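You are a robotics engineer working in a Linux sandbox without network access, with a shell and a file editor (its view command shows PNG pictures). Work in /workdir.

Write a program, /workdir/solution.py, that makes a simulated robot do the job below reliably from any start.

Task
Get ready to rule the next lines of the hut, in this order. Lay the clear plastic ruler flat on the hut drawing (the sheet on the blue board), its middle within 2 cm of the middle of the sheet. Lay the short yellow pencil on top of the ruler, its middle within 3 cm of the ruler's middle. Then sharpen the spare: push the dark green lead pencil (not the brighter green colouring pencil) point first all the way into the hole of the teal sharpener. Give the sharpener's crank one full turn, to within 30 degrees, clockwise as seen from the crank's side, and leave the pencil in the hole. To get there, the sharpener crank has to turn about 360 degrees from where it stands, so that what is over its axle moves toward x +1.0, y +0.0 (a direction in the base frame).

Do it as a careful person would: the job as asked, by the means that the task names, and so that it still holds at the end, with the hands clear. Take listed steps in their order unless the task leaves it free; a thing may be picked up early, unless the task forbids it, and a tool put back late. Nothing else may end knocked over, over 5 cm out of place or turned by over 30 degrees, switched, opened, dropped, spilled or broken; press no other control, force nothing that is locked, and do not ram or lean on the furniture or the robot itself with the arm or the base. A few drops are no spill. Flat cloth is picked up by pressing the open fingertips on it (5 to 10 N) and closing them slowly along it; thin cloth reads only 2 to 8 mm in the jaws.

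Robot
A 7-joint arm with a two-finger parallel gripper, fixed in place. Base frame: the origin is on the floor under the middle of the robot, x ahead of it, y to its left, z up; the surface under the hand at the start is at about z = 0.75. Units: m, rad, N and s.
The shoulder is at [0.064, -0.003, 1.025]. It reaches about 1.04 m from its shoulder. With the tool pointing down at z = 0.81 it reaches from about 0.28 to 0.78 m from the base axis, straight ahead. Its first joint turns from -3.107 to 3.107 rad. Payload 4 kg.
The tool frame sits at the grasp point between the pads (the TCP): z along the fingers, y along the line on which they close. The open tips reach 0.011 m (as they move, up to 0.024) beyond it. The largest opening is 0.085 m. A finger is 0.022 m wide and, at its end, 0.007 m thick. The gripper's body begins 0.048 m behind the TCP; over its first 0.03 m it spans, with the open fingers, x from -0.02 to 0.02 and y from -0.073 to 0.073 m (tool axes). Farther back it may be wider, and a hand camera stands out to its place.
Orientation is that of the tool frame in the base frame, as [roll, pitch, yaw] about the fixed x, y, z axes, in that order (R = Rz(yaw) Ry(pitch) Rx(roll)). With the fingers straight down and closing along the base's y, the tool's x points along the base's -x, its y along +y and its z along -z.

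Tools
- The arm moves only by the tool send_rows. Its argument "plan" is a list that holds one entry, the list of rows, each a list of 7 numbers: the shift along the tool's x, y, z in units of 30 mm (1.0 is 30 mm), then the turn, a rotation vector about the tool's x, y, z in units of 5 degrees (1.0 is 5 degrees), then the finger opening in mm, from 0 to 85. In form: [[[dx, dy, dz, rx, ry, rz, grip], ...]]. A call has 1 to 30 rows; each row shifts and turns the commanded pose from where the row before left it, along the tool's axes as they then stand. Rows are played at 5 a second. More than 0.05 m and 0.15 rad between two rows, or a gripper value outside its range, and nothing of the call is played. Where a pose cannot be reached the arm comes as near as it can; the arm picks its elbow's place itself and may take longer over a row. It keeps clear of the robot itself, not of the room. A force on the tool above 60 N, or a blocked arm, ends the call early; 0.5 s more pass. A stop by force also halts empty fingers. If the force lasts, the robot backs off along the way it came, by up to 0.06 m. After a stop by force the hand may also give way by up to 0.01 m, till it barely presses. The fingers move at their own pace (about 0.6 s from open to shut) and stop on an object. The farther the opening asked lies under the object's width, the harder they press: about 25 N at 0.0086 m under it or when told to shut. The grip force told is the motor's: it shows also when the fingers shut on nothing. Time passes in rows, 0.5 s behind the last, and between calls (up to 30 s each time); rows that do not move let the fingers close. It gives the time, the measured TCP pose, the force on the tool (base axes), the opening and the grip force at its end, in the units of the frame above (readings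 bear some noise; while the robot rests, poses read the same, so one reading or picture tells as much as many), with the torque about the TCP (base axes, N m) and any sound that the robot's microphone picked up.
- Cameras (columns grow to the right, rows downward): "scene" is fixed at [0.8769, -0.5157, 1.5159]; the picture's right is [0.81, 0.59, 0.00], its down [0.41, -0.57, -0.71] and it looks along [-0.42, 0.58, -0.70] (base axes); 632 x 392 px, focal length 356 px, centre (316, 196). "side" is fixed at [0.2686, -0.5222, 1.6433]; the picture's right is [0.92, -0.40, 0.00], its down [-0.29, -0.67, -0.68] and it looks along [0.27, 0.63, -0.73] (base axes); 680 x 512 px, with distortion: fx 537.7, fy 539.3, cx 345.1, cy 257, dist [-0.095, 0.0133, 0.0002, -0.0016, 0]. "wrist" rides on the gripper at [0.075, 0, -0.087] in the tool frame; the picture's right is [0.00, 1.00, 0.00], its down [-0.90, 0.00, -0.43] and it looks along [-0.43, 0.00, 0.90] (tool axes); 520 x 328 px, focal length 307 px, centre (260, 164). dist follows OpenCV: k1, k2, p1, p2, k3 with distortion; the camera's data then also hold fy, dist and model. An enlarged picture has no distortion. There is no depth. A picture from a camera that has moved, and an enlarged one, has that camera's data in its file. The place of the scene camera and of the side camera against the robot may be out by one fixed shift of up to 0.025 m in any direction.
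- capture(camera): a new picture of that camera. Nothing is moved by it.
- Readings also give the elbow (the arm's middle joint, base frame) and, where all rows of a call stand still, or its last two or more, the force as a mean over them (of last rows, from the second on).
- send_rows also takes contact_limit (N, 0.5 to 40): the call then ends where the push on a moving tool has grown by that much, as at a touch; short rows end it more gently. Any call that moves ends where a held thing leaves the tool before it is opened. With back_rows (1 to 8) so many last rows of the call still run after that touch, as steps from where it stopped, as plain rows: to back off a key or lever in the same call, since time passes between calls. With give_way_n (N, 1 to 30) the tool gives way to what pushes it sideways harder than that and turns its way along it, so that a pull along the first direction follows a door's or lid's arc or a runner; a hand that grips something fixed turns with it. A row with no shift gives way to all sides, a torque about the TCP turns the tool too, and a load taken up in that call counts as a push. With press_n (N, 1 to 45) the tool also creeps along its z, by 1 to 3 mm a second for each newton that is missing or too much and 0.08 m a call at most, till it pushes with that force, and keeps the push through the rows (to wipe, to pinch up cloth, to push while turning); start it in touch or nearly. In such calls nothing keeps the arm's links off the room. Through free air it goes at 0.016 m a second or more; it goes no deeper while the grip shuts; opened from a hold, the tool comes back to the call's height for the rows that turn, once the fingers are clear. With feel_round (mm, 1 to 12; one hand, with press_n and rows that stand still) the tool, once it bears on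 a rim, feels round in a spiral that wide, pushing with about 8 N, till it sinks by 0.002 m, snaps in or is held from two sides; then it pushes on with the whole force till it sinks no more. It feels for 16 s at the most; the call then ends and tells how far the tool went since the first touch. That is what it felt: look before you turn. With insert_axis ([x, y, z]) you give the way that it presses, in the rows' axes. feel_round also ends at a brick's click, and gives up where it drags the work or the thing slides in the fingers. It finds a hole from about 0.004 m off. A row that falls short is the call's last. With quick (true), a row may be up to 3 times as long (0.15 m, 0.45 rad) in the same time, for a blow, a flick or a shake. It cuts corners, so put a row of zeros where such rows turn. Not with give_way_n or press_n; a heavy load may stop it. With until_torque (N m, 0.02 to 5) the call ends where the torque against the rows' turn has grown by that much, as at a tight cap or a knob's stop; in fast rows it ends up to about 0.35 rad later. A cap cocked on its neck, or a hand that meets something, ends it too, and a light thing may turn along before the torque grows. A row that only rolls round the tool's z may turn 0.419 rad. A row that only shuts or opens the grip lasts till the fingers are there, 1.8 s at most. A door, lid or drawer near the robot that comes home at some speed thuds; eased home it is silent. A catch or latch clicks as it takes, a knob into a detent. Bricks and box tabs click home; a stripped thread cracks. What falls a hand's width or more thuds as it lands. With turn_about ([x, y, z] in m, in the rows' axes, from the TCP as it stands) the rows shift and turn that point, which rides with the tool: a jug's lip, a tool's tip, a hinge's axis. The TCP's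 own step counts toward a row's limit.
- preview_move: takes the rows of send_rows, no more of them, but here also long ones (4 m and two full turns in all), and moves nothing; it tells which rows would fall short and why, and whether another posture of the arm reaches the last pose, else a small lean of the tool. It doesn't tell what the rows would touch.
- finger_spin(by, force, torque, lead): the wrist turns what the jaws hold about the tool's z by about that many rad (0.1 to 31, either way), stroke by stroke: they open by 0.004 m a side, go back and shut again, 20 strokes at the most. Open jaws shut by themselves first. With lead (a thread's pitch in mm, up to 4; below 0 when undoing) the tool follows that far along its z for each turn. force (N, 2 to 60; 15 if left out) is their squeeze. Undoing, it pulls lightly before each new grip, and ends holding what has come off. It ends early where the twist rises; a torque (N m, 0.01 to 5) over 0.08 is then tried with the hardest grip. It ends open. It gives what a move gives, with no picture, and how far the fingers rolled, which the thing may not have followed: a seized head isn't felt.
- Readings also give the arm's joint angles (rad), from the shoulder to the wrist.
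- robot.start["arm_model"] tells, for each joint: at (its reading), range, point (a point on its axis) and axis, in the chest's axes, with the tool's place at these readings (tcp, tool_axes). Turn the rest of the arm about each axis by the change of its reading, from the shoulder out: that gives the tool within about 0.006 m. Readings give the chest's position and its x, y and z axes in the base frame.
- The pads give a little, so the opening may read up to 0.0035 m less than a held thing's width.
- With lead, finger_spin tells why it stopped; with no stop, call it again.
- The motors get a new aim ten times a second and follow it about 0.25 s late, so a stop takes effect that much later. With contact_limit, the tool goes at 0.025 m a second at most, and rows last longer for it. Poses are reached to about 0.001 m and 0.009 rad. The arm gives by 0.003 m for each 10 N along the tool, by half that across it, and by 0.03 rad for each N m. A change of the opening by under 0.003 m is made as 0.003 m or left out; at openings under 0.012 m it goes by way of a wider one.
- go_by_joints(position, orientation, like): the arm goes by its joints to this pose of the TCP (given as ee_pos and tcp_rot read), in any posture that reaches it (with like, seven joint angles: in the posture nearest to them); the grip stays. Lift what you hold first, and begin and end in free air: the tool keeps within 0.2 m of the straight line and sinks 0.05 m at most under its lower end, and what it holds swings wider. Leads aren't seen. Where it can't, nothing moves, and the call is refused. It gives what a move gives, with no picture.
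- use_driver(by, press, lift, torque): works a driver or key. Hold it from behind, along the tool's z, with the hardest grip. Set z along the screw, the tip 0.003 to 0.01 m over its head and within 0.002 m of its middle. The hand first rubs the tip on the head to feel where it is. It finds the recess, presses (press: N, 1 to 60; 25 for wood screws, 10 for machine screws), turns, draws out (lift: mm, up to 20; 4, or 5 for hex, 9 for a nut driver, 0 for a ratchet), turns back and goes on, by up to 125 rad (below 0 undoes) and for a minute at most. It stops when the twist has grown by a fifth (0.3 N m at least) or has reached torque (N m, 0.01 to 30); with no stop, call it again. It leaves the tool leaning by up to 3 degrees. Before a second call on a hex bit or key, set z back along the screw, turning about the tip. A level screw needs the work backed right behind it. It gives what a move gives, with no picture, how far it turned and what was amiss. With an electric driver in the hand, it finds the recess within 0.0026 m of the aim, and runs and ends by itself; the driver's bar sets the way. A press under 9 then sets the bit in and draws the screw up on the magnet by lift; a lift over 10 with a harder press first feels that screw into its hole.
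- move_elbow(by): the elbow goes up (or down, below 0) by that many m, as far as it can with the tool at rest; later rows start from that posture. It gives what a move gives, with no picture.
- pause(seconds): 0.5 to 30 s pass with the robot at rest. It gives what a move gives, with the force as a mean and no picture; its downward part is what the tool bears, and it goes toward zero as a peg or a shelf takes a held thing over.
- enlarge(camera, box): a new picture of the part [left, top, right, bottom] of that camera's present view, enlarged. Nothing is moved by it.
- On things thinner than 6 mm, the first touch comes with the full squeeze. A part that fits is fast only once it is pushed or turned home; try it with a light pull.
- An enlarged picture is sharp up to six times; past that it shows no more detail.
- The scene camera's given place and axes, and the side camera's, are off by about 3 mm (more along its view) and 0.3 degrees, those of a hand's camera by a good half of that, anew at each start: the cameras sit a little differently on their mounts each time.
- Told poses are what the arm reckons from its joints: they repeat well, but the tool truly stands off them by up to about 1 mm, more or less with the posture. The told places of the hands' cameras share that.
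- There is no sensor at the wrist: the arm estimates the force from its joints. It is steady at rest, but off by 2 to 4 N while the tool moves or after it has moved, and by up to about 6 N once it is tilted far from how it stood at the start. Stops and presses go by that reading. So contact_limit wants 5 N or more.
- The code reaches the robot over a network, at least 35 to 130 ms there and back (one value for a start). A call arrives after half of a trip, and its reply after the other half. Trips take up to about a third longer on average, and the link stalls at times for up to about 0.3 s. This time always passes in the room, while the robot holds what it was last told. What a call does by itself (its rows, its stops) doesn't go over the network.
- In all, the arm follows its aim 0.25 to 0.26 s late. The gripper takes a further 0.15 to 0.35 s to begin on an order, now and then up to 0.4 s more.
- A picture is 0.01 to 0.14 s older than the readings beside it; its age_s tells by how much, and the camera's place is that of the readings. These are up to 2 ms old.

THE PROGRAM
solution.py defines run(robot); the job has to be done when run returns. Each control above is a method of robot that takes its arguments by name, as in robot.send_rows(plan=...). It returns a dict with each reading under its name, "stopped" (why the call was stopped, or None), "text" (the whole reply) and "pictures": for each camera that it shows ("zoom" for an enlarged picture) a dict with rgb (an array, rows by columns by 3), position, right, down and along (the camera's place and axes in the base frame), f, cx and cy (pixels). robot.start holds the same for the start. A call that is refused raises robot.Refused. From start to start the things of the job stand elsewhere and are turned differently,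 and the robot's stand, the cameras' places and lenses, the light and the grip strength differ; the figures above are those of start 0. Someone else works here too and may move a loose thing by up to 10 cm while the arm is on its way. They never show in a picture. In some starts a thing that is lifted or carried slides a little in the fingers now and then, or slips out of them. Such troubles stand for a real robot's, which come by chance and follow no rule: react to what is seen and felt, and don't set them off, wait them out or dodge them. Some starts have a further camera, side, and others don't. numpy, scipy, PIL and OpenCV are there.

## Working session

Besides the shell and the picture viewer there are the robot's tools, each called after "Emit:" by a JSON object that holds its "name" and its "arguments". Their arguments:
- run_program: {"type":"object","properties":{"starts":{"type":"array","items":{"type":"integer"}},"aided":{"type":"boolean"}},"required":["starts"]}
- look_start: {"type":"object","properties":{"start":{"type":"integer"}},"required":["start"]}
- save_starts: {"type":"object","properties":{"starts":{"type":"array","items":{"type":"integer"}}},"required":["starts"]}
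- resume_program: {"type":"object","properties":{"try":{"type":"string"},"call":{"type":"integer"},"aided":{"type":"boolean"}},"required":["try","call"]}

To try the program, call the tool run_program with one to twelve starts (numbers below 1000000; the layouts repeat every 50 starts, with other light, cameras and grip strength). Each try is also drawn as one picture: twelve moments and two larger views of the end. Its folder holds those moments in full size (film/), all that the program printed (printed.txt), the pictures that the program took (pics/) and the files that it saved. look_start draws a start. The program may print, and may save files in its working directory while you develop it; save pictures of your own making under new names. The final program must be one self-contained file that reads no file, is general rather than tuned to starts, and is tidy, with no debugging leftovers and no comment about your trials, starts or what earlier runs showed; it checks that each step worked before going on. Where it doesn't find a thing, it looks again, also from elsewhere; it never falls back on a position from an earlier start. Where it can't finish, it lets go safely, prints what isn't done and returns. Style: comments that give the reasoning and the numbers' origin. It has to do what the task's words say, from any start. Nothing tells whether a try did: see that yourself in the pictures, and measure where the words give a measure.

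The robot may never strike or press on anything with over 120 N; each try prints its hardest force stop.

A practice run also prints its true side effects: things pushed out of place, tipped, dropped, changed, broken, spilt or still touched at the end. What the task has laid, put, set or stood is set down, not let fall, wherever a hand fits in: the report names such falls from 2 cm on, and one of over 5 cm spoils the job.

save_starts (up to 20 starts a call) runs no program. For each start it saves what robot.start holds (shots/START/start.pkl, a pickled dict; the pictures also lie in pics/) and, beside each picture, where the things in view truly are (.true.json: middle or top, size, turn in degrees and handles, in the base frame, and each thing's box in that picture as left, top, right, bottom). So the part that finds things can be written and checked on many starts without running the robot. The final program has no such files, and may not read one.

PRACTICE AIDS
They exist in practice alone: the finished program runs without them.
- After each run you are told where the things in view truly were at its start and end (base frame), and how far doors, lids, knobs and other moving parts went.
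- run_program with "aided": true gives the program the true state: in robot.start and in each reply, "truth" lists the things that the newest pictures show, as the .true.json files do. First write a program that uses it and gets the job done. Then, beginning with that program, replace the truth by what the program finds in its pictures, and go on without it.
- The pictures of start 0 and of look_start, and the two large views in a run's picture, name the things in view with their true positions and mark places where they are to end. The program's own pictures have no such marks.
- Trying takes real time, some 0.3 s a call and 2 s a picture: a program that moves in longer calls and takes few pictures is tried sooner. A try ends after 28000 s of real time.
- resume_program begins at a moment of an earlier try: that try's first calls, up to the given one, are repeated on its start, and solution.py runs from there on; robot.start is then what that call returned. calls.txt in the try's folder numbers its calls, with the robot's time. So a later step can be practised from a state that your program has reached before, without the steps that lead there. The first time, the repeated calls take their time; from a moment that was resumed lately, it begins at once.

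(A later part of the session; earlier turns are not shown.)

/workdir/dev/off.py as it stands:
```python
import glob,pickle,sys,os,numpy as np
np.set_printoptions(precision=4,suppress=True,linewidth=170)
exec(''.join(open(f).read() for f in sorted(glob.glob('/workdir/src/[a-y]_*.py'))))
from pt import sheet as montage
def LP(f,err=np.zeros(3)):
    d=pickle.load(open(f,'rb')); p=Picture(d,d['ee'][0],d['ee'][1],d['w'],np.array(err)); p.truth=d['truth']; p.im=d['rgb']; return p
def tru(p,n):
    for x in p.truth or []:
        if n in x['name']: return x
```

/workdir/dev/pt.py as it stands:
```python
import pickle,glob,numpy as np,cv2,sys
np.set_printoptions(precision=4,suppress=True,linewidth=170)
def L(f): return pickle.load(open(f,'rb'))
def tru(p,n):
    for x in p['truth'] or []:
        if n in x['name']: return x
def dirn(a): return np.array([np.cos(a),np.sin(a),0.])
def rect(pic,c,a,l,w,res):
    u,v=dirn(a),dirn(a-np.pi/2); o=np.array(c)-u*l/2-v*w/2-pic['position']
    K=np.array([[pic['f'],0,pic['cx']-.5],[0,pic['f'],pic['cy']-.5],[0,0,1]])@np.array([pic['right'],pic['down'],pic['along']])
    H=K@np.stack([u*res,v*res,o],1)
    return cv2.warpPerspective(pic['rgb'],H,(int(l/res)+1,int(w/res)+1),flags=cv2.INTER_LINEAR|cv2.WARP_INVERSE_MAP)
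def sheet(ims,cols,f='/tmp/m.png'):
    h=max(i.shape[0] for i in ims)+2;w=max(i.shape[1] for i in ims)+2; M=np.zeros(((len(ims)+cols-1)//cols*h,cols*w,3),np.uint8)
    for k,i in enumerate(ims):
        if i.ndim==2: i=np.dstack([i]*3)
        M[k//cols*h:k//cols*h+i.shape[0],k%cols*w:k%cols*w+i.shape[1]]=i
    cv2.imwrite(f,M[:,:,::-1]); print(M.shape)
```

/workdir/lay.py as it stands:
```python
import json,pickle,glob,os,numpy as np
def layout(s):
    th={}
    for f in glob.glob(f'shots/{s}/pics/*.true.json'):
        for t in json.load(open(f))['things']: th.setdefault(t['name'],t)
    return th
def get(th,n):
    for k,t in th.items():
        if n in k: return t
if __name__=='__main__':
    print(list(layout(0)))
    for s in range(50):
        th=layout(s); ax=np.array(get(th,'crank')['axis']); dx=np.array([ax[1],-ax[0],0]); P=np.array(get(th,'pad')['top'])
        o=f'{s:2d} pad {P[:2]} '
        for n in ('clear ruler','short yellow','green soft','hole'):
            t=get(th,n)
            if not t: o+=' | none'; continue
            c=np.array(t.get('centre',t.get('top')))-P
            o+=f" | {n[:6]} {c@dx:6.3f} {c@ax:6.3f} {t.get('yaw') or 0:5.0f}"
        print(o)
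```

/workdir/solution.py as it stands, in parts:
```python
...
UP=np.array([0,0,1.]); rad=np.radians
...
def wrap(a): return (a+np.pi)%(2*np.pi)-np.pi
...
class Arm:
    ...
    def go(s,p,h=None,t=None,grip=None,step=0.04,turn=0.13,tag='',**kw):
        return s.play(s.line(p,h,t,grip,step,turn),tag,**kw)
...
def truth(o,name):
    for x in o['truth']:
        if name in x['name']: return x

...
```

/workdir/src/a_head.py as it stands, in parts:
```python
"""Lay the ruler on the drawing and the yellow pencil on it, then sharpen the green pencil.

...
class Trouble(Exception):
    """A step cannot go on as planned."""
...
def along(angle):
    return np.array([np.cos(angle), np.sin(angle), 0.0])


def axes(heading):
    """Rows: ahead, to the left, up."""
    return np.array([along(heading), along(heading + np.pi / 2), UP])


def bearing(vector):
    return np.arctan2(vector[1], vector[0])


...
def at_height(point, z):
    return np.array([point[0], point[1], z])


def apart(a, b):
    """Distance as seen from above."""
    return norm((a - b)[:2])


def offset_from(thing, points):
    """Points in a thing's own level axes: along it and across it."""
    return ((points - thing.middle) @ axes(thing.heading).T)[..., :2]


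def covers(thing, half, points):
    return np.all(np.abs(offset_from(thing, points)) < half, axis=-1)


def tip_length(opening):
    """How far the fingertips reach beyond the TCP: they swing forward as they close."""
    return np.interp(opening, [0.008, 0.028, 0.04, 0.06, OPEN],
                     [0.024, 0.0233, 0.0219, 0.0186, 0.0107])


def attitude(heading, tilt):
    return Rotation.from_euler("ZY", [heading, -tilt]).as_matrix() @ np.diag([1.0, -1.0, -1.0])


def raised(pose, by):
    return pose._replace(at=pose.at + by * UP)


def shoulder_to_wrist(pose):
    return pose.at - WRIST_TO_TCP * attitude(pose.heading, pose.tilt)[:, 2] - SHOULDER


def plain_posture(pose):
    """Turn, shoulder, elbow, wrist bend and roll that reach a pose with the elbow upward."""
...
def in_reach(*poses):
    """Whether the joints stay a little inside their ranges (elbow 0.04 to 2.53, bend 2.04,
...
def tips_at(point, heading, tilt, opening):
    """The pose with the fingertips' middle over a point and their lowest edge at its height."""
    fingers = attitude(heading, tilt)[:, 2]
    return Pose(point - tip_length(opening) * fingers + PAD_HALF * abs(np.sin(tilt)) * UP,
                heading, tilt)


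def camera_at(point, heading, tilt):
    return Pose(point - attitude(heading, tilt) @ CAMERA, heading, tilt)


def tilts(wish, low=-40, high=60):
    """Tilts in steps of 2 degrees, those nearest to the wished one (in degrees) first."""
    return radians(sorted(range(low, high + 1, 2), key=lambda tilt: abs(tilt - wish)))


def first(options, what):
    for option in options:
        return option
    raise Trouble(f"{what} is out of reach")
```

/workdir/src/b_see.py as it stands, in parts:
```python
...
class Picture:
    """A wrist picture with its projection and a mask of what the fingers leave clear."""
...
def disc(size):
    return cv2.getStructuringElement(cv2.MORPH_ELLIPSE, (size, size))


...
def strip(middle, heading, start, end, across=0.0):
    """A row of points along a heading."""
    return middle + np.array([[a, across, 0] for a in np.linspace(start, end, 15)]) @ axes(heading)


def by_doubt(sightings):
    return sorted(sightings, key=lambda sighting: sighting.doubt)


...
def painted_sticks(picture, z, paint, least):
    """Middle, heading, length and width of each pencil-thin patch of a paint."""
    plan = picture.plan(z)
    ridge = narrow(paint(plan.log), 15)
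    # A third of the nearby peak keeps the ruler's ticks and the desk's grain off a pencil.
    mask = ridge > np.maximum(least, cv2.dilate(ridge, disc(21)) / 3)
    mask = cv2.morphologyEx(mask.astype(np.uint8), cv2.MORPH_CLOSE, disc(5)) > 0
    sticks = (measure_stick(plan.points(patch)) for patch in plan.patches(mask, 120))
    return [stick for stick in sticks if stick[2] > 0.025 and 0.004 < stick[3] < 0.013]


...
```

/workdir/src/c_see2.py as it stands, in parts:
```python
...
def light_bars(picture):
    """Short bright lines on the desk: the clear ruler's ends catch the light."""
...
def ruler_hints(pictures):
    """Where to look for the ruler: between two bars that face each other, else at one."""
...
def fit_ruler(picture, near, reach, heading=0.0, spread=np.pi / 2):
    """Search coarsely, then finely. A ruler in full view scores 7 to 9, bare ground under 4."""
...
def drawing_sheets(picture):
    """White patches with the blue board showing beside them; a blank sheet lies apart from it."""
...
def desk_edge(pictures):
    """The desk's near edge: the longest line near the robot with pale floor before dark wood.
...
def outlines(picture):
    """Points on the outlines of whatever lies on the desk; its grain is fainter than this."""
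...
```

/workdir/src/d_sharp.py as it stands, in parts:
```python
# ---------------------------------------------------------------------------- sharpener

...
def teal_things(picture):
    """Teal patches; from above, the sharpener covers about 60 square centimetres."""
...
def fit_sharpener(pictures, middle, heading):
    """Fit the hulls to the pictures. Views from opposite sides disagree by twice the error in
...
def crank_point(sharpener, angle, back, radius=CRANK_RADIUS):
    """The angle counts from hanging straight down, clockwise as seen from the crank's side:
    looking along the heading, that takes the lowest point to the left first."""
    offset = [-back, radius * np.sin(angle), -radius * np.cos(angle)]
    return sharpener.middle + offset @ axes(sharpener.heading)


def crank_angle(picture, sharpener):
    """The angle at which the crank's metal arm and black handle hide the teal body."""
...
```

View /tmp/m.png

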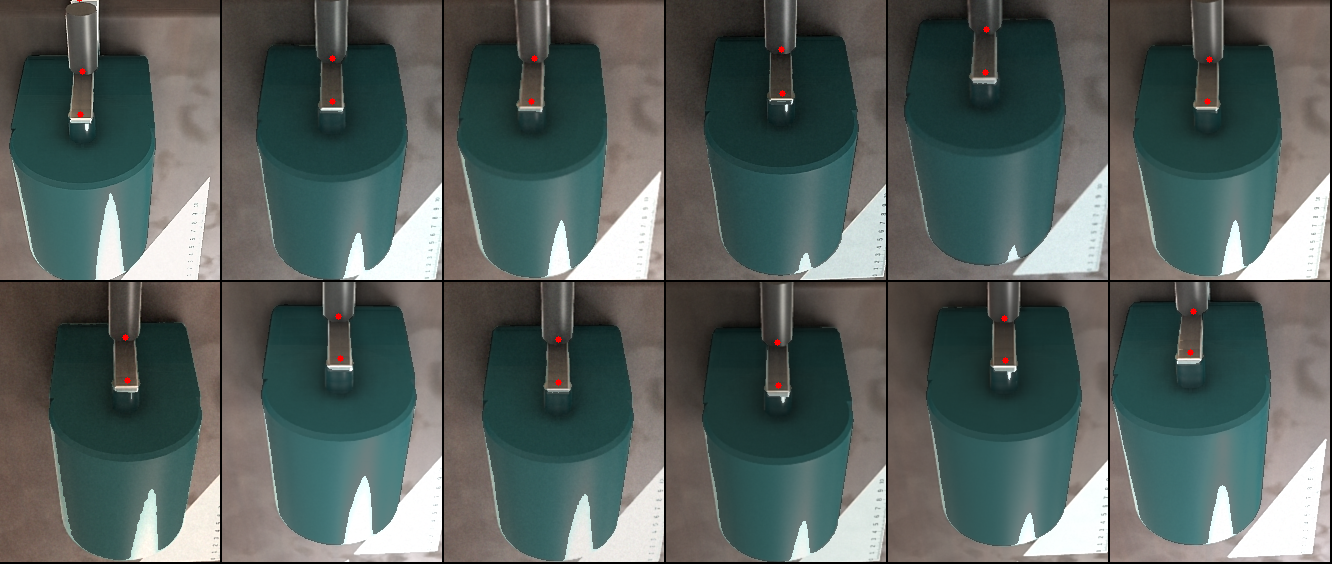

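```bash
cd /workdir; cat > src/e_arm.py <<'EOF'
# ---------------------------------------------------------------------------- arm

class Arm:
    """Moves to poses in the base frame. Every call starts from the measured pose, so the small
    errors of rows, which are relative, don't add up."""

    def __init__(self, robot):
        self.robot = robot
        self.camera_error = np.zeros(3)
        self.held_width = None
        self.read(robot.start)
        self.grip = min(self.opening, OPEN)

    def read(self, reply):
        self.at = np.array(reply["ee_pos"], float)
        self.turn = Rotation.from_euler("xyz", reply["tcp_rot"]).as_matrix()
        self.opening = reply["width"]
        self.roll = reply["joint angles"][6]
        heading = bearing(self.turn[:, 1]) + np.pi / 2
        fingers = self.turn[:, 2]
        self.pose = Pose(self.at, heading, np.arctan2(fingers @ along(heading), -fingers[2]))

    def picture(self, box=ABOVE_FINGERS):
        data = self.robot.enlarge(camera="wrist", box=list(box))["pictures"]["zoom"]
        return Picture(data, self.at, self.turn, self.opening, self.camera_error)

    def path(self, goal, step, swing=False):
        """Poses on the way to a goal. The hand never rolls through its stop. With swing, the
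        wrist goes round the shoulder, which keeps it in reach where a straight line would not."""
        start = self.pose
        here, there = shoulder_to_wrist(start), shoulder_to_wrist(goal)
        sweep = wrap(bearing(there) - bearing(here))
        roll = self.roll + wrap(start.heading - bearing(here) - self.roll)
        spin = sweep + wrap(goal.heading - bearing(there)) - roll
        lean = goal.tilt - start.tilt

        def between(share):
            pose = Pose(start.at + share * (goal.at - start.at),
                        start.heading + share * spin, start.tilt + share * lean)
            if not swing:
                return pose
            wrist = shoulder_to_wrist(pose)
            span = norm(here) + share * (norm(there) - norm(here))
            radius = np.sqrt(max(span**2 - wrist[2]**2, min(norm(here[:2]), norm(there[:2]))**2))
            return pose._replace(at=pose.at - at_height(wrist, 0)
                                 + radius * along(bearing(here) + share * sweep))

        trial = np.array([between(share).at for share in np.linspace(0, 1, 41)])
        # A row may turn 0.15 rad; 3.2 rad for each metre of step keeps slow moves slow in both.
        count = max(40 * norm(np.diff(trial, axis=0), axis=1).max() / step,
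                    np.hypot(spin, lean) / np.clip(3.2 * step, 0.06, 0.128))
        return [between(share) for share in np.linspace(0, 1, int(count) + 2)[1:]]

    def play(self, poses, **options):
        """Run through the poses; tell whether the hand got to the last one unstopped."""
        for index in range(0, len(poses), 30):
            at, turn, rows = self.at, self.turn, []
            for pose in poses[index:index + 30]:
                following = attitude(pose.heading, pose.tilt)
                twist = Rotation.from_matrix(turn.T @ following).as_rotvec()
                rows.append(np.r_[turn.T @ (pose.at - at) / 0.03, twist / radians(5),
                                  1000 * self.grip].tolist())
                at, turn = pose.at, following
            reply = self.robot.send_rows(plan=[rows], **options)
            self.read(reply)
            if self.held_width and self.opening < self.held_width - 0.003:
                self.held_width = None
                raise Trouble("it slipped out of the fingers")
            if reply["stopped"] or norm(self.at - at) > 0.008:
                return False
        return True

    def move(self, goal, step=0.02, within=0.004, swing=False):
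        for _ in range(4):
            before = self.at
            self.play(self.path(goal, step, swing))
            miss = norm(self.at - goal.at)
            if miss < within or norm(self.at - before) < 0.0003:
                break
        if miss > 0.005:
            raise Trouble("the arm cannot get where it should")

    def fly(self, goal):
        """A long move of the empty hand through free air."""
        try:
            self.move(goal, 0.04, swing=True)
        except Trouble:
            # The elbow may have wandered into a corner; a move by joints sets it upright again.
            turn, shoulder, elbow, bend, roll = plain_posture(goal)
            angles = Rotation.from_matrix(attitude(goal.heading, goal.tilt)).as_euler("xyz")
            self.read(self.robot.go_by_joints(position=goal.at.tolist(), orientation=angles.tolist(),
                                              like=[turn, shoulder, 0, elbow, 0, bend, roll]))
            self.move(goal)

    def rise(self, by, step=0.02):
        self.play(self.path(raised(self.pose, by), step))

    def feel(self, goal, beyond, force=5):
        """Creep to where a touch is expected and a little beyond; tell how far short of that
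        place it came. The force is an estimate and stops the hand in free air now and then,
        so an early stop only counts when another try gets no farther."""
        way = (goal.at - self.at) / norm(goal.at - self.at)
        limit = goal._replace(at=goal.at + beyond * way)
        for _ in range(4):
            before = self.at
            self.play(self.path(limit, 0.002), contact_limit=force)
            short = (goal.at - self.at) @ way
            if short < 0.001 or norm(self.at - before) < 0.001:
                break
        return short

    def stay(self, opening, rows=1, **options):
        """Keep the hand still and set the fingers."""
        self.grip = opening
        self.read(self.robot.send_rows(plan=[[[0.0] * 6 + [1000 * opening]] * rows], **options))

    def grasp(self, width, opening=0.0):
        """Close on a thing of this width; the pads give, so it may read 3.5 mm less."""
        self.stay(opening)
        if not max(width - 0.004, opening + 0.0012) < self.opening < width + 0.003:
            raise Trouble("the fingers did not get hold of it")
        self.held_width = self.opening

    def release(self):
        """Open by 4 mm a side, too little to reach a neighbour, and lift off gently."""
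        self.held_width = None
        self.stay(min(self.opening + 0.008, OPEN))
        self.rise(0.025, 0.007)

    def set_down(self, goal):
        """Lower the held thing till it or the fingertips touch, ease off and let go."""
        self.move(raised(goal, 0.008), 0.008, within=0.001)
        self.feel(goal, 0.005)
        self.rise(0.001)
        self.release()


EOF
cat > src/f_job.py <<'EOF'
# ---------------------------------------------------------------------------- the ruler's way

RULER_GRIP_BACK = 0.064  # from its middle: the whole pad just fits on the end
RULER_OPENING = 0.044
CELL = 0.004


def edge_depths(skew):
    """How far inside the desk's edge the ruler's middle may lie for a grip on its overhang:
    the open fingers must pass the edge with 7 mm to spare, and the ruler must not tip."""
    most = ((RULER_GRIP_BACK - PAD_HALF) * np.cos(skew)
            - (RULER_OPENING / 2 + 0.007) * abs(np.sin(skew)) - 0.007)
    return max(most - 0.028, 0.012), most


def ruler_poses(ruler, sheet):
    """Poses to take the ruler by its overhang and to lay it on the sheet, or None. Both have
    the same tilt, so that it stays level; it points away from the arm, which saves reach."""
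    outward = bearing(sheet.middle - SHOULDER)
    end = ruler.middle - RULER_GRIP_BACK * along(ruler.heading)
    if norm(end[:2]) < 0.3:  # the robot's stand reaches nearly to the desk's edge
        return None
    for tilt in tilts(4, -16, 30):
        # All of the pads' width goes below the ruler; with less, it droops about its grip.
        below = 0.004 + 0.016 * abs(np.sin(tilt))
        take = tips_at(at_height(end, DESK_Z - below), ruler.heading, tilt, 2 * RULER_HALF[1])
        lay = tips_at(sheet.middle - RULER_GRIP_BACK * along(outward), outward, tilt,
                      2 * RULER_HALF[1])
        if in_reach(take, raised(take, 0.06), lay, raised(lay, 0.03)):
            return take, lay
    return None


def next_leg(ruler, edge, sheet, clutter):
    """Where to slide the ruler next on its way to a place at the edge where it can be taken.
    On a grid of places for its middle, the cost to go is spread out from those places."""
    skew = wrap(ruler.heading - edge.heading)
    least, most = edge_depths(skew)
    corner = np.array([least + (most - least) / 3, offset_from(edge, ruler.middle)[1] - 0.4])
    cells = np.moveaxis(np.mgrid[:110, :200], 0, -1)

    def place(cell):
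        return at_height(edge.middle + (corner + CELL * cell) @ axes(edge.heading)[:2],
                         ruler.middle[2])

    # Distances from the clutter grown by the ruler's outline; 24 cells hold its overhang.
    hits = np.round((offset_from(edge, clutter) - corner) / CELL).astype(int) + [24, 0]
    hits = hits[np.all((hits >= 0) & (hits < [134, 200]), axis=1)]
    taken, outline = np.zeros((134, 200), np.uint8), np.zeros((49, 49), np.uint8)
    taken[tuple(hits.T)] = 1
    corners = np.array(list(product((-1, 1), (-1, 1)))) * RULER_HALF @ axes(skew)[:2, :2]
    cv2.fillConvexPoly(outline, cv2.convexHull(
        np.round(corners[:, ::-1] / CELL + 24).astype(np.int32)), 1)
    room = CELL * cv2.distanceTransform(1 - cv2.dilate(taken, outline), cv2.DIST_L2, 5)[24:]
    toll = 1 + 20 * np.clip(1 - room / 0.024, 0, 1)**2 + 300 * (room == 0)

    to_go = np.full(toll.shape, 1e6)
    for column in range(0, 200, 2):
        # The ruler lags behind the fingers, so the place must do 15 mm to either side as well.
        if all(ruler_poses(ruler._replace(middle=place([0, column + aside])), sheet)
               for aside in (0, -4, 4)):
            to_go[0, column] = 0.02 * toll[0, column]
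    if to_go.min() == 1e6:
        raise Trouble("no place on the desk's edge is in reach")
    for _ in range(250):
        padded = np.pad(to_go, 1, constant_values=1e6)
        for i, j in product(range(3), range(3)):
            stride = CELL * np.hypot(i - 1, j - 1)
            to_go = np.minimum(to_go, padded[i:i + 110, j:j + 200] + stride * toll)

    # The ruler creeps back under the fingers by a tenth of the way: 12 cm keeps them on it.
    start = (offset_from(edge, ruler.middle) - corner) / CELL
    ends = cells[norm(cells - start, axis=-1) * CELL < 0.12]
    lines = np.round(start + np.linspace(0, 1, 30)[:, None, None] * (ends - start)).astype(int)
    lines = np.clip(lines, 0, [109, 199])
    cost = toll[lines[..., 0], lines[..., 1]].mean(axis=0) * norm(ends - start, axis=1) * CELL
    return place(ends[np.argmin(0.9 * cost + to_go[tuple(ends.T)])])


# ---------------------------------------------------------------------------- the job

class Job:
    """Each step's method looks first and returns True when the look shows the step done;
    otherwise it does the next thing needed and is called again."""

    def __init__(self, robot):
        self.arm = Arm(robot)
        self.overview = []
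        self.surveys = 0
        self.last = {}
        self.edge = self.sheet = self.sharpener = self.ruler = self.unconfirmed = None
        self.clutter = None
        self.crank_start = None
        self.cranked = 0.0

    # ------------------------------------------------------------------------ looking

    def under_lamp(self, pose):
        """The lamp's shade hangs 45 cm over the sheet, where the wrist is when the hand is up."""
        wrist = SHOULDER + shoulder_to_wrist(pose)
        if self.sheet is None:
            return apart(wrist, SHOULDER) > 0.48
        return apart(wrist, self.sheet.middle) < 0.2

    def fly(self, goal):
        pose = self.arm.pose
        if self.sheet and self.under_lamp(pose) and pose.at[2] < DESK_Z + 0.12:
            back = along(bearing(SHOULDER - pose.at))
            self.arm.move(pose._replace(at=pose.at + 0.12 * back + 0.02 * UP), 0.03)
        self.arm.fly(goal)

    def look(self, point, distance, wish=15, heading=None, box=ABOVE_FINGERS):
        """Picture a point from this far, with the hand's tilt as near to the wish as can be."""
        heading = bearing(point - SHOULDER) if heading is None else heading

        def poses():
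            for nearer, tilt in product((0, 0.04, 0.08), tilts(wish)):
                slant = tilt + ABOVE_FINGERS_SLANT
                ray = np.sin(slant) * along(heading) - np.cos(slant) * UP
                pose = camera_at(point - (distance - nearer) * ray, heading, tilt)
                if in_reach(pose) and not self.under_lamp(pose):
                    yield pose

        self.arm.grip = OPEN if self.arm.at[2] > DESK_Z + 0.04 else self.arm.grip
        self.fly(first(poses(), "the view"))
        if self.arm.opening < OPEN - 0.003:
            self.arm.stay(OPEN)
        return self.arm.picture(box)

    def survey(self):
        """Two overlapping rings of pictures, 0.2 to 0.85 m from the shoulder. Each new survey
        is turned against the last, so that glare and the pictures' borders fall elsewhere."""
        shift = (0, 14, -8)[self.surveys % 3]
        self.surveys += 1
        self.arm.grip = OPEN
        way = 1 if bearing(self.arm.at - SHOULDER) < radians(15) else -1
        near = [(0.42, 1.22, 10, angle) for angle in range(-48, 85, 33)[::way]]
        far = [(0.5, 1.2, 35, angle) for angle in range(-54, 82, 27)[::-way]]
        self.overview = []
        for radius, z, tilt, angle in near + far:
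            heading = radians(angle + shift)
            eye = at_height(SHOULDER + radius * along(heading), z)
            self.fly(camera_at(eye, heading, radians(tilt)))
            self.overview.append(self.arm.picture())
        self.edge = desk_edge(self.overview) or self.edge
        self.clutter = np.vstack([outlines(picture) for picture in self.overview])

    def on_desk(self, sightings):
        return by_doubt(thing for thing in sightings
                        if offset_from(self.edge, thing.middle)[0] > -0.04
                        and apart(thing.middle, SHOULDER) < 1.0)

    def ground(self, point):
        """The point dropped onto the sheet or the desk, whichever lies under it."""
        on_sheet = self.sheet and covers(self.sheet, SHEET_HALF, point)
        return at_height(point, SHEET_Z if on_sheet else DESK_Z)

    def leads(self, name, hints):
        """Places to look for a thing: where it last was, round there, then all over the desk."""
        def likeliest(pictures):
            points = []
            for hint in self.on_desk(hints(pictures)):
                if all(apart(hint.middle, point) > 0.04 for point in points):
                    points.append(hint.middle)
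            return points[:4]

        if name in self.last:
            yield self.last[name]
            yield from likeliest([self.look(self.ground(self.last[name]), 0.42, box=WHOLE_FRAME)])
        else:
            yield from likeliest(self.overview)
        self.survey()
        yield from likeliest(self.overview)

    def find(self, name, detect, hints=None, distance=0.3, **view):
        """Follow the leads till a close look shows the whole thing, and return that sighting."""
        def in_each(pictures):
            return [thing for picture in pictures for thing in detect(picture, DESK_Z * UP)]

        for point in self.leads(name, hints or in_each):
            for _ in range(3):
                point = self.ground(point)
                try:
                    self.picture = self.look(point, distance, **view)
                except Trouble:
                    break
                seen = self.on_desk(detect(self.picture, point))
                if not seen:
                    break
                settled = self.ground(seen[0].middle)[2] == point[2] or name == "sheet"
                if seen[0].doubt <= 1 and settled:
                    self.last[name] = seen[0].middle
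                    return seen[0]
                if apart(seen[0].middle, point) < 0.015 and settled:
                    break
                point = seen[0].middle
        raise Trouble(f"the {name} is not to be seen")

    def find_sheet(self):
        return self.find("sheet", lambda picture, _: drawing_sheets(picture), distance=0.52, wish=50)

    def find_ruler(self):
        def detect(picture, point):
            return [fit_ruler(picture, point + RULER_THICK / 2 * UP, 0.09)]

        def hints(pictures):
            # On paper its ends don't show as light bars, so the sheet is always worth a look.
            return ruler_hints(pictures) + [self.sheet._replace(doubt=2.5)]

        ruler = self.find("ruler", detect, hints)
        self.clutter = self.clutter[~covers(ruler, RULER_HALF + 0.008, self.clutter)]
        return ruler._replace(
            heading=self.edge.heading + wrap(ruler.heading - self.edge.heading, np.pi))

    def find_pencil(self, name, pencils):
        return self.find(name, lambda picture, point: pencils(picture, point[2] + PENCIL_RADIUS))

    def confirm(self, thing, seen):
        """With the hand just over a thing: if a last look misses it, someone may have moved it
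        meanwhile. If the look from above then finds it unmoved, glare hid it, and we go on."""
        again = self.unconfirmed and apart(self.unconfirmed.middle, thing.middle) < 0.004
        self.unconfirmed = None if seen or again else thing
        if self.unconfirmed:
            raise Trouble("it is no longer where it was")

    def get_bearings(self):
        self.survey()
        if self.edge is None:
            raise Trouble("the desk's edge is not to be seen")
        self.sheet = self.find_sheet()
        return True

    def measure_sharpener(self):
        """From above, which gives its axis, and along that axis from both ends."""
        middle = self.find("sharpener", lambda picture, _: teal_things(picture), distance=0.34).middle
        pictures = [self.picture]
        axis = by_doubt(fit_sharpener(pictures, middle, heading)[0]
                        for heading in radians([0, 45, 90, 135]))[0].heading
        pictures += [self.look_at_end(middle, heading) for heading in (axis, axis + np.pi)]
        sharpener, error = min((fit_sharpener(pictures, middle, heading)
                                for heading in (axis, axis + np.pi)), key=lambda fit: fit[0].doubt)
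        if sharpener.doubt > 1:
            raise Trouble("the sharpener's hole cannot be made out")
        self.sharpener = sharpener
        self.arm.camera_error = self.arm.camera_error + error
        return True

    def look_at_end(self, middle, heading):
        """The camera stands out along the heading and looks back at 40 degrees."""
        return self.look(at_height(middle, HOLE_Z - 0.02), 0.27, -25, heading)

    # ------------------------------------------------------------------------ ruler

    def lay_ruler(self):
        """A 2 mm ruler pinched on the bare desk pops out of the fingers. So it is slid till its
        end overhangs the desk's edge, where the whole pads can close on it."""
        ruler = self.find_ruler()
        if covers(self.sheet, SHEET_HALF, ruler.middle):
            self.sheet = self.find_sheet()
            if apart(ruler.middle, self.sheet.middle) < 0.014:  # 2 cm, less the errors of sight
                self.ruler = ruler
                return True
            raise Trouble("TODO off centre")
        least, most = edge_depths(ruler.heading - self.edge.heading)
        poses = ruler_poses(ruler, self.sheet)
        if poses and offset_from(self.edge, ruler.middle)[0] < most:
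            self.carry_ruler(ruler, *poses)
        else:
            self.slide_ruler(ruler, next_leg(ruler, self.edge, self.sheet, self.obstacles()))
        return False

    def obstacles(self):
        """The outlines on the desk. Those at its edge can't be told from the edge itself, so the
        pencils, which may lie there, are put in as well."""
        points = [self.clutter[offset_from(self.edge, self.clutter)[:, 0] > 0.01]]
        for pencils, length in ((yellow_pencils, 0.09), (green_pencils, GREEN_LENGTH)):
            seen = [pencil for picture in self.overview
                    for pencil in pencils(picture, DESK_Z + PENCIL_RADIUS)]
            points += [strip(pencil.middle, pencil.heading, -length / 2, length / 2, across)
                       for pencil in self.on_desk(seen)[:1] for across in (-0.004, 0.004)]
        return np.vstack(points)

    def slide_ruler(self, ruler, target):
        """Press on its inner half with the fingertips and draw it along."""
        arm, opening, shift = self.arm, 0.008, target - ruler.middle
        spot = ruler.middle + 0.045 * along(ruler.heading) + RULER_THICK / 2 * UP
        poses = (tips_at(spot, ruler.heading, tilt, opening) for tilt in tilts(0, -24, 30))
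        press = first((pose for pose in poses if in_reach(
            pose, raised(pose, 0.05), pose._replace(at=pose.at + shift))), "the ruler")
        arm.grip = opening
        self.fly(raised(press, 0.05))
        arm.move(raised(press, 0.008), within=0.002)
        end = ruler.middle + RULER_HALF[0] * along(ruler.heading)
        self.confirm(ruler, any(apart(bar.middle, end) < 0.007 for bar in light_bars(arm.picture())))
        if arm.feel(press, 0.004) > 0.003:
            raise Trouble("something lies on the ruler")
        arm.stay(opening, 2, press_n=7)
        arm.play(arm.path(press._replace(at=arm.at + shift), 0.01), press_n=7)
        arm.rise(0.03, 0.01)
        self.last["ruler"] = target

    def carry_ruler(self, ruler, take, lay):
        arm = self.arm
        arm.grip = RULER_OPENING
        self.fly(raised(take, 0.06))
        arm.move(raised(take, 0.02), within=0.001)
        score = match_ruler(arm.picture(WHOLE_FRAME), ruler.middle, 0.003, [ruler.heading], 0.0005)[0]
        self.confirm(ruler, score > 1.5)
        if arm.feel(take, 0) > 0.002:
            raise Trouble("the fingers do not pass the desk's edge")
        arm.grasp(2 * RULER_HALF[1])
        # 4 cm up clears the board and what lies about, even if the far end should sag.
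        arm.rise(0.04, 0.007)
        arm.move(lay._replace(at=at_height(lay.at, arm.at[2])), 0.025, swing=True)
        arm.set_down(lay)
        self.last["ruler"] = self.sheet.middle

    # ------------------------------------------------------------------------ pencils

    def front_end(self, paint, least, z):
        """In level tool axes, where the paint of the pencil between the fingers ends ahead."""
        hand = Sighting(self.arm.at, self.arm.pose.heading, 0)
        ends = [offset_from(hand, middle) + [length / 2, 0] for middle, heading, length, _
                in painted_sticks(self.arm.picture(WHOLE_FRAME), z, paint, least)
                if abs(wrap(heading - hand.heading, np.pi)) < radians(6)]
        return max((end for end in ends if abs(end[1]) < 0.005), key=lambda end: end[0],
                   default=np.full(2, np.nan))

    def take_pencil(self, pencil, take, paint, least, painted_ahead):
        """The pose has the fingertips on the ground; they close 1 mm above it."""
        arm = self.arm
        arm.grip = 0.04
        self.fly(raised(take, 0.06))
        arm.move(raised(take, 0.02), within=0.001)
        end = pencil.middle + painted_ahead * along(take.heading)
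        expected = (end - arm.at) @ along(take.heading)
        self.confirm(pencil, abs(self.front_end(paint, least, pencil.middle[2])[0] - expected) < 0.012)
        arm.stay(0.017)  # narrow enough to fit between the pencil and the board
        arm.move(raised(take, 0.01), 0.005, within=0.001)
        if arm.feel(take, 0.004) > 0.0035:
            raise Trouble("a finger came down on something")
        arm.rise(0.001)
        arm.grasp(0.0075)

    def lay_yellow(self):
        arm, ruler = self.arm, self.ruler
        pencil = self.find_pencil("yellow pencil", yellow_pencils)
        # Both its ends over the ruler, and its middle 1 cm nearer than the 3 cm asked.
        if (covers(ruler, [0.02, RULER_HALF[1] - 0.004], pencil.middle)
                and abs(wrap(pencil.heading - ruler.heading, np.pi)) < radians(15)):
            return True
        top = at_height(ruler.middle, SHEET_Z + RULER_THICK + 0.001)
        options = ((tips_at(self.ground(pencil.middle), pencil.heading + a, tilt, 0.008),
                    tips_at(top, ruler.heading + b, tilt, 0.008))
                   for tilt in tilts(6, -20, 44) for a, b in product((0, np.pi), (0, np.pi)))
        take, lay = first(((take, lay) for take, lay in options
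                           if in_reach(take, raised(take, 0.06), lay, raised(lay, 0.025))),
                          "the yellow pencil")
        self.take_pencil(pencil, take, yellow_paint, 0.13, YELLOW_PAINT / 2)
        high = lay.at[2] + 0.02
        arm.rise(high - arm.at[2], 0.007)
        arm.move(lay._replace(at=at_height(lay.at, high)), 0.025, swing=True)
        arm.set_down(lay)
        self.last["yellow pencil"] = ruler.middle
        return False

    def in_line(self, outside, heading, tilt):
        """The pose that holds the green pencil by its middle on the hole's axis, with its point
        so far outside the disc. The fingertips are 1 mm above the pencil's underside."""
        middle = self.sharpener.middle + (outside + GREEN_LENGTH / 2) * along(self.sharpener.heading)
        return tips_at(middle - (PENCIL_RADIUS - 0.001) * UP, heading, tilt, 0.008)

    def green_outside(self):
        """How far the point of the pencil in the hole is outside the disc; None if it is empty."""
        out = along(self.sharpener.heading)
        picture = self.look(self.sharpener.middle + 0.06 * out, 0.26)
        for middle, heading, length, _ in painted_sticks(picture, HOLE_Z, green_paint, 0.2):
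            ahead, across = offset_from(self.sharpener, middle)
            askew = abs(wrap(heading - self.sharpener.heading, np.pi))
            if abs(across) < 0.008 and askew < radians(8) and 0.08 < ahead + length / 2 < 0.15:
                return ahead + length / 2 - GREEN_LENGTH
        return None

    def insert_green(self):
        outside = self.green_outside() if self.at_hole else None
        if outside is None:
            self.at_hole = False
            self.bring_green()
        elif outside < 0.005 - HOLE_DEPTH:
            return True
        else:
            hold = self.in_line(outside, self.sharpener.heading + np.pi, 0)
            self.arm.grip = 0.025
            self.fly(raised(hold, 0.08))
            self.arm.move(hold, 0.01, within=0.001)
            self.arm.grasp(0.0075)
            self.arm.feel(self.in_line(-HOLE_DEPTH, hold.heading, 0), 0.008, force=8)
        self.arm.release()
        self.arm.rise(0.06)
        return False

    def bring_green(self):
        """Take the green pencil and push it home; it is still in the fingers afterwards."""
        arm, inward = self.arm, self.sharpener.heading + np.pi
        pencil = self.find_pencil("green pencil", green_pencils)
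        # The hand may face either end, whichever way its roll allows.
        options = ((tips_at(self.ground(pencil.middle), pencil.heading + back, tilt, 0.008), back)
                   for tilt in tilts(0, -20, 40) for back in (0, np.pi))
        take, back = first(((take, back) for take, back in options if in_reach(
            take, raised(take, 0.06), self.in_line(0.03, inward + back, take.tilt),
            raised(self.in_line(-HOLE_DEPTH, inward + back, take.tilt), 0.08))), "the green pencil")
        self.take_pencil(pencil, take, green_paint, 0.2,
                         GREEN_LENGTH / 2 if back else GREEN_PAINT - GREEN_LENGTH / 2)
        below = arm.at[2] - pencil.middle[2]
        taken = self.front_end(green_paint, 0.2, arm.at[2] - below)
        arm.rise(0.03, 0.007)
        ready, at_mouth, home = (self.in_line(outside, inward + back, take.tilt)
                                 for outside in (0.03, 0.012, -HOLE_DEPTH))
        low = ready._replace(at=at_height(ready.at, arm.at[2]))
        arm.move(low, 0.025, swing=True)
        arm.move(ready)
        arm.move(at_mouth, 0.01, within=0.0005)
        # A pencil that has slid or swung in the fingers no longer points where we reckon.
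        if norm(self.front_end(green_paint, 0.2, arm.at[2] - below) - taken) < 0.0025:
            self.at_hole = True
            if arm.feel(home, 0.008, force=8) < HOLE_DEPTH / 2:
                return
            self.at_hole = False
            self.sharpener = self.sharpener._replace(doubt=2)
        for pose in (ready, low):
            arm.move(pose, 0.01)
        arm.move(raised(take, 0.03), 0.025, swing=True)
        arm.set_down(raised(take, 0.001))
        raise Trouble("the pencil does not go into the hole")

    # ------------------------------------------------------------------------ crank

    def turn_crank(self):
        """The upright fingers hold the handle and go round with it."""
        arm, sharpener = self.arm, self.sharpener
        middle = sharpener.middle - SHARPENER_MIDDLE_BACK * along(sharpener.heading)
        angle = crank_angle(self.look_at_end(middle, sharpener.heading + np.pi), sharpener)
        if self.crank_start is None:
            self.crank_start = angle
        # The picture gives the angle within a turn; the hand's way tells which turn it is.
        self.cranked += wrap(angle - self.crank_start - self.cranked)
        rest = 2 * np.pi - self.cranked
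        if abs(rest) < radians(15):
            return True

        def holding(turned):
            # 12 mm above the handle's axis, the handle lies well up between the pads.
            at = crank_point(sharpener, angle + turned, HANDLE_BACK) + 0.012 * UP
            return Pose(at, sharpener.heading + np.pi, 0)

        arm.grip = 0.03
        self.fly(holding(0)._replace(at=at_height(holding(0).at, HOLE_Z + 0.11)))
        arm.move(raised(holding(0), 0.022), 0.015, within=0.001)
        if arm.feel(holding(0), 0) > 0.003:
            raise Trouble("a finger came down on the crank")
        arm.grasp(HANDLE_WIDTH, 0.010)
        angles = np.linspace(0, rest, int(abs(rest) / radians(7.5)) + 2)[1:]
        before = self.cranked
        for index in range(0, len(angles), 8):
            part = angles[index:index + 8]
            arm.play([holding(turned) for turned in part])
            self.cranked = before + part[-1]
        arm.held_width = None
        arm.stay(0.03)
        arm.rise(HOLE_Z + 0.11 - arm.at[2])
        return False

    # ------------------------------------------------------------------------ all in order

    def let_go(self):
        """Put down whatever is in the fingers where it is, and get clear."""
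        arm = self.arm
        if arm.held_width:
            arm.held_width = None
            tips = arm.at + tip_length(arm.opening) * arm.turn[:, 2]
            arm.feel(tips_at(self.ground(tips), arm.pose.heading, arm.pose.tilt, arm.opening), 0.004)
        if arm.at[2] < HOLE_Z + 0.1:
            arm.release()
            arm.rise(0.03 if self.sheet and self.under_lamp(arm.pose) else 0.06)

    def persist(self, step, name, setbacks=6):
        """Repeat a step till a look shows it done; return None then, or else why it isn't."""
        reason = "it does not come right"
        for _ in range(setbacks + 8):
            try:
                if step():
                    return None
            except (Trouble, self.arm.robot.Refused) as trouble:
                log('TROUBLE', name, trouble)
                reason, setbacks = str(trouble), setbacks - 1
                if self.arm.at[2] < HOLE_Z + 0.05:
                    self.last[name] = self.arm.at
                self.let_go()
                if setbacks == 0:
                    break
        return reason


def run(robot):
    job = Job(robot)
    job.at_hole = False
    steps = [
        ("find the desk and the drawing", job.get_bearings, "sheet", 3),
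        ("find the sharpener", job.measure_sharpener, "sharpener", 3),
        ("lay the ruler on the drawing", job.lay_ruler, "ruler", 7),
        ("lay the yellow pencil on the ruler", job.lay_yellow, "yellow pencil", 7),
        ("push the green pencil into the sharpener", job.insert_green, "green pencil", 7),
        ("turn the crank", job.turn_crank, "crank", 4),
        ("check the green pencil", job.insert_green, "green pencil", 3),
    ]
    for index, (task, step, name, setbacks) in enumerate(steps):
        reason = job.persist(step, name, setbacks)
        if reason:
            print(f"Stopped: {reason}. Not done:", "; ".join(step[0] for step in steps[index:]))
            return
    print("Done.")
EOF
cat > src/z_spy.py <<'EOF'


# ======== development wrapper
import pickle, time, functools
np.set_printoptions(precision=4,suppress=True,linewidth=200)
def log(*a):
    with open('log.txt','a') as f: print(*a,file=f)
class Spy:
    def __init__(s,robot):
        s.r=robot; s.start=robot.start; s.Refused=robot.Refused; s.n=0; s.truth={}; s.o=robot.start; s.see(robot.start)
    def see(s,o):
        for t in o.get('truth') or []:
            n=t['name']; v=(t.get('centre',t.get('top')),t.get('yaw'),t.get('tilt'),t.get('angle',t.get('value')))
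            if n in s.truth and s.truth[n][0]!=v:
                R=Rotation.from_euler('xyz',s.o['tcp_rot']).as_matrix()
                log('      >>',n[:14],v,'in tool',(R.T@(np.array(v[0])-s.o['ee_pos'])*1000).round(1))
            s.truth[n]=(v,t)
    def __getattr__(s,name):
        def call(**k):
            s.n+=1
            o=getattr(s.r,name)(**k)
            if name=='enlarge':
                d=dict(o['pictures']['zoom']); d['ee']=(np.array(s.o['ee_pos']),Rotation.from_euler('xyz',s.o['tcp_rot']).as_matrix()); d['w']=s.o['width']; d['truth']=o.get('truth'); d['err']=JOB.arm.camera_error
                pickle.dump(d,open(f'p{s.n:03d}.pkl','wb')); log(f'  {s.n} pic')
            else:
                s.o=o
                log(f"  {s.n} {o['time_s']:.0f}s",name[:4],len(k['plan'][0]) if 'plan' in k else '',*[f'{a[:5]}={b}' for a,b in k.items() if a!='plan' and name=='send_rows'],np.array(o['ee_pos']),'F',np.round(o['contact_force']).astype(int),'w',round(o['width']*1000,1),'q',np.round(o['joint angles'],1),(o['stopped'] or '')[:60],*[x[:12] for x in o if 'reach' in x])
            s.see(o); return o
        return call
def traced(cls,name,show=None):
    f=getattr(cls,name)
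    @functools.wraps(f)
    def g(self,*a,**k):
        if not show: log('*',name)
        r=f(self,*a,**k)
        if show: log('=',name,show(self,a,r))
        return r
    setattr(cls,name,g)
def show_find(job,a,r):
    key={'ruler':'clear ruler','yellow pencil':'short yellow','green pencil':'green soft','sheet':'writing pad'}.get(a[0]); o=f'{a[0]} {r.middle} {np.degrees(r.heading):.1f} doubt {r.doubt:.2f}'
    for n,(v,t) in job.arm.robot.truth.items():
        if key and key in n: o+=f' err {(offset_from(r,np.array(v[0]))*1000).round(1)} {np.degrees(wrap(r.heading-radians(v[1] or 0),np.pi)):.1f}'
    return o
for n in ('get_bearings','survey','measure_sharpener','lay_ruler','slide_ruler','carry_ruler','lay_yellow','take_pencil','insert_green','turn_crank','let_go'): traced(Job,n)
traced(Job,'find',show_find); traced(Job,'front_end',lambda j,a,r:r*1000); traced(Job,'green_outside',lambda j,a,r:r); traced(Arm,'feel',lambda j,a,r:round(r*1000,1)); traced(Job,'confirm',lambda j,a,r:a[1])
traced(Job,'measure_sharpener',lambda j,a,r:(j.sharpener,j.arm.camera_error,j.edge)); traced(Job,'turn_crank',lambda j,a,r:np.degrees([j.crank_start,j.cranked]))
_mr=match_ruler
def match_ruler(*a):
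    r=_mr(*a)
    if len(a[3])==1: log('= low ruler score',r)
    return r
_init=Job.__init__
def _i(self,robot):
    global JOB; JOB=self; _init(self,robot)
Job.__init__=_i
_run=run
def run(robot):
    try: _run(Spy(robot))
    except Exception:
        import traceback; log(traceback.format_exc()); raise
EOF
cat > mk.sh <<'EOF'
#!/bin/bash
cd /workdir; cat src/[a-z]_*.py > solution.py; python -m py_compile solution.py && wc -l solution.py
EOF
chmod +x mk.sh; ./mk.sh
cat > /tmp/t.py <<'EOF'
import sys,time; sys.path[:0]=['dev','.']
from off import *
from lay import layout,get
for r,z,t in ((.42,1.22,10),(.5,1.2,35)):
    p=camera_at(np.array([.06+r,0,z]),0,radians(t)); print(p,np.round(plain_posture(p),2),in_reach(p))
A=[]
for s in range(50):
    st=pickle.load(open(f'shots/{s}/start.pkl','rb')); A.append(np.r_[st['ee_pos'],st['joint angles'],np.hypot(st['ee_pos'][0]-.06,st['ee_pos'][1])])
A=np.array(A); print(A.min(0).round(2),A.max(0).round(2),sep='\n')
EOF
python /tmp/t.py
```

```text
1316 solution.py
Pose(at=array([0.4212, 0.    , 1.1213]), heading=0, tilt=np.float64(0.17453292519943295)) [ 0.   -0.01  1.65  1.33  0.  ] False
Pose(at=array([0.5485, 0.    , 1.0857]), heading=0, tilt=np.float64(0.6108652381980153)) [0.   0.04 1.88 0.61 0.  ] False
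[ 0.19 -0.32  1.04 -1.91 -0.5  -1.78  1.19 -0.6   1.33 -2.74  0.32]
[0.51 0.36 1.14 2.08 0.72 1.68 1.6  0.7  1.76 2.64 0.5 ]
```

```bash
cd /workdir; wc -l src/*; python - <<'EOF'
s=open('src/f_job.py').read()
s=s.replace('''        near = [(0.42, 1.22, 10, angle) for angle in range(-48, 85, 33)[::way]]
        far = [(0.5, 1.2, 35, angle) for angle in range(-54, 82, 27)[::-way]]
        self.overview = []
        for radius, z, tilt, angle in near + far:
            heading = radians(angle + shift)
            eye = at_height(SHOULDER + radius * along(heading), z)
            self.fly(camera_at(eye, heading, radians(tilt)))
            self.overview.append(self.arm.picture())
''','''        near = [(0.52, 10, angle, WHOLE_FRAME) for angle in range(-42, 79, 30)[::way]]
        far = [(0.56, 37, angle, ABOVE_FINGERS) for angle in range(-52, 79, 26)[::-way]]
        self.overview = []
        for radius, tilt, angle, box in near + far:
            self.fly(survey_pose(radius, radians(angle + shift), radians(tilt)))
            self.overview.append(self.arm.picture(box))
''').replace("0.2 to 0.85 m","0.15 to 0.9 m").replace('''        self.survey()
        if self.edge is None:''','''        self.arm.straighten(survey_pose(0.52, bearing(self.arm.at - SHOULDER), radians(10)))
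        self.survey()
        if self.edge is None:''').replace('''class Job:
''','''def survey_pose(radius, heading, tilt):
    """The camera 40 cm over the desk, which is still under the lamp's shade."""
    return camera_at(at_height(SHOULDER + radius * along(heading), DESK_Z + 0.4), heading, tilt)


class Job:
''')
open('src/f_job.py','w').write(s)
s=open('src/e_arm.py').read()
i=s.index("            # The elbow may have wandered"); j=s.index("    def rise")
s=s[:i]+'''            self.straighten(goal)
            self.move(goal)

    def straighten(self, goal):
        """Go by the joints, which sets upright an elbow that has wandered to the side."""
        turn, shoulder, elbow, bend, roll = plain_posture(goal)
        angles = Rotation.from_matrix(attitude(goal.heading, goal.tilt)).as_euler("xyz")
        like = np.array([turn, shoulder, 0, elbow, 0, bend, roll])
        self.read(self.robot.go_by_joints(position=goal.at.tolist(), orientation=angles.tolist(),
                                          like=like.tolist()))

'''+s[j:]
open('src/e_arm.py','w').write(s)
EOF
./mk.sh; grep -c . solution.py
```

```text
  156 src/a_head.py
  187 src/b_see.py
  149 src/c_see2.py
  106 src/d_sharp.py
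  137 src/e_arm.py
  521 src/f_job.py
   60 src/z_spy.py
 1316 total
1324 solution.py
1110
```

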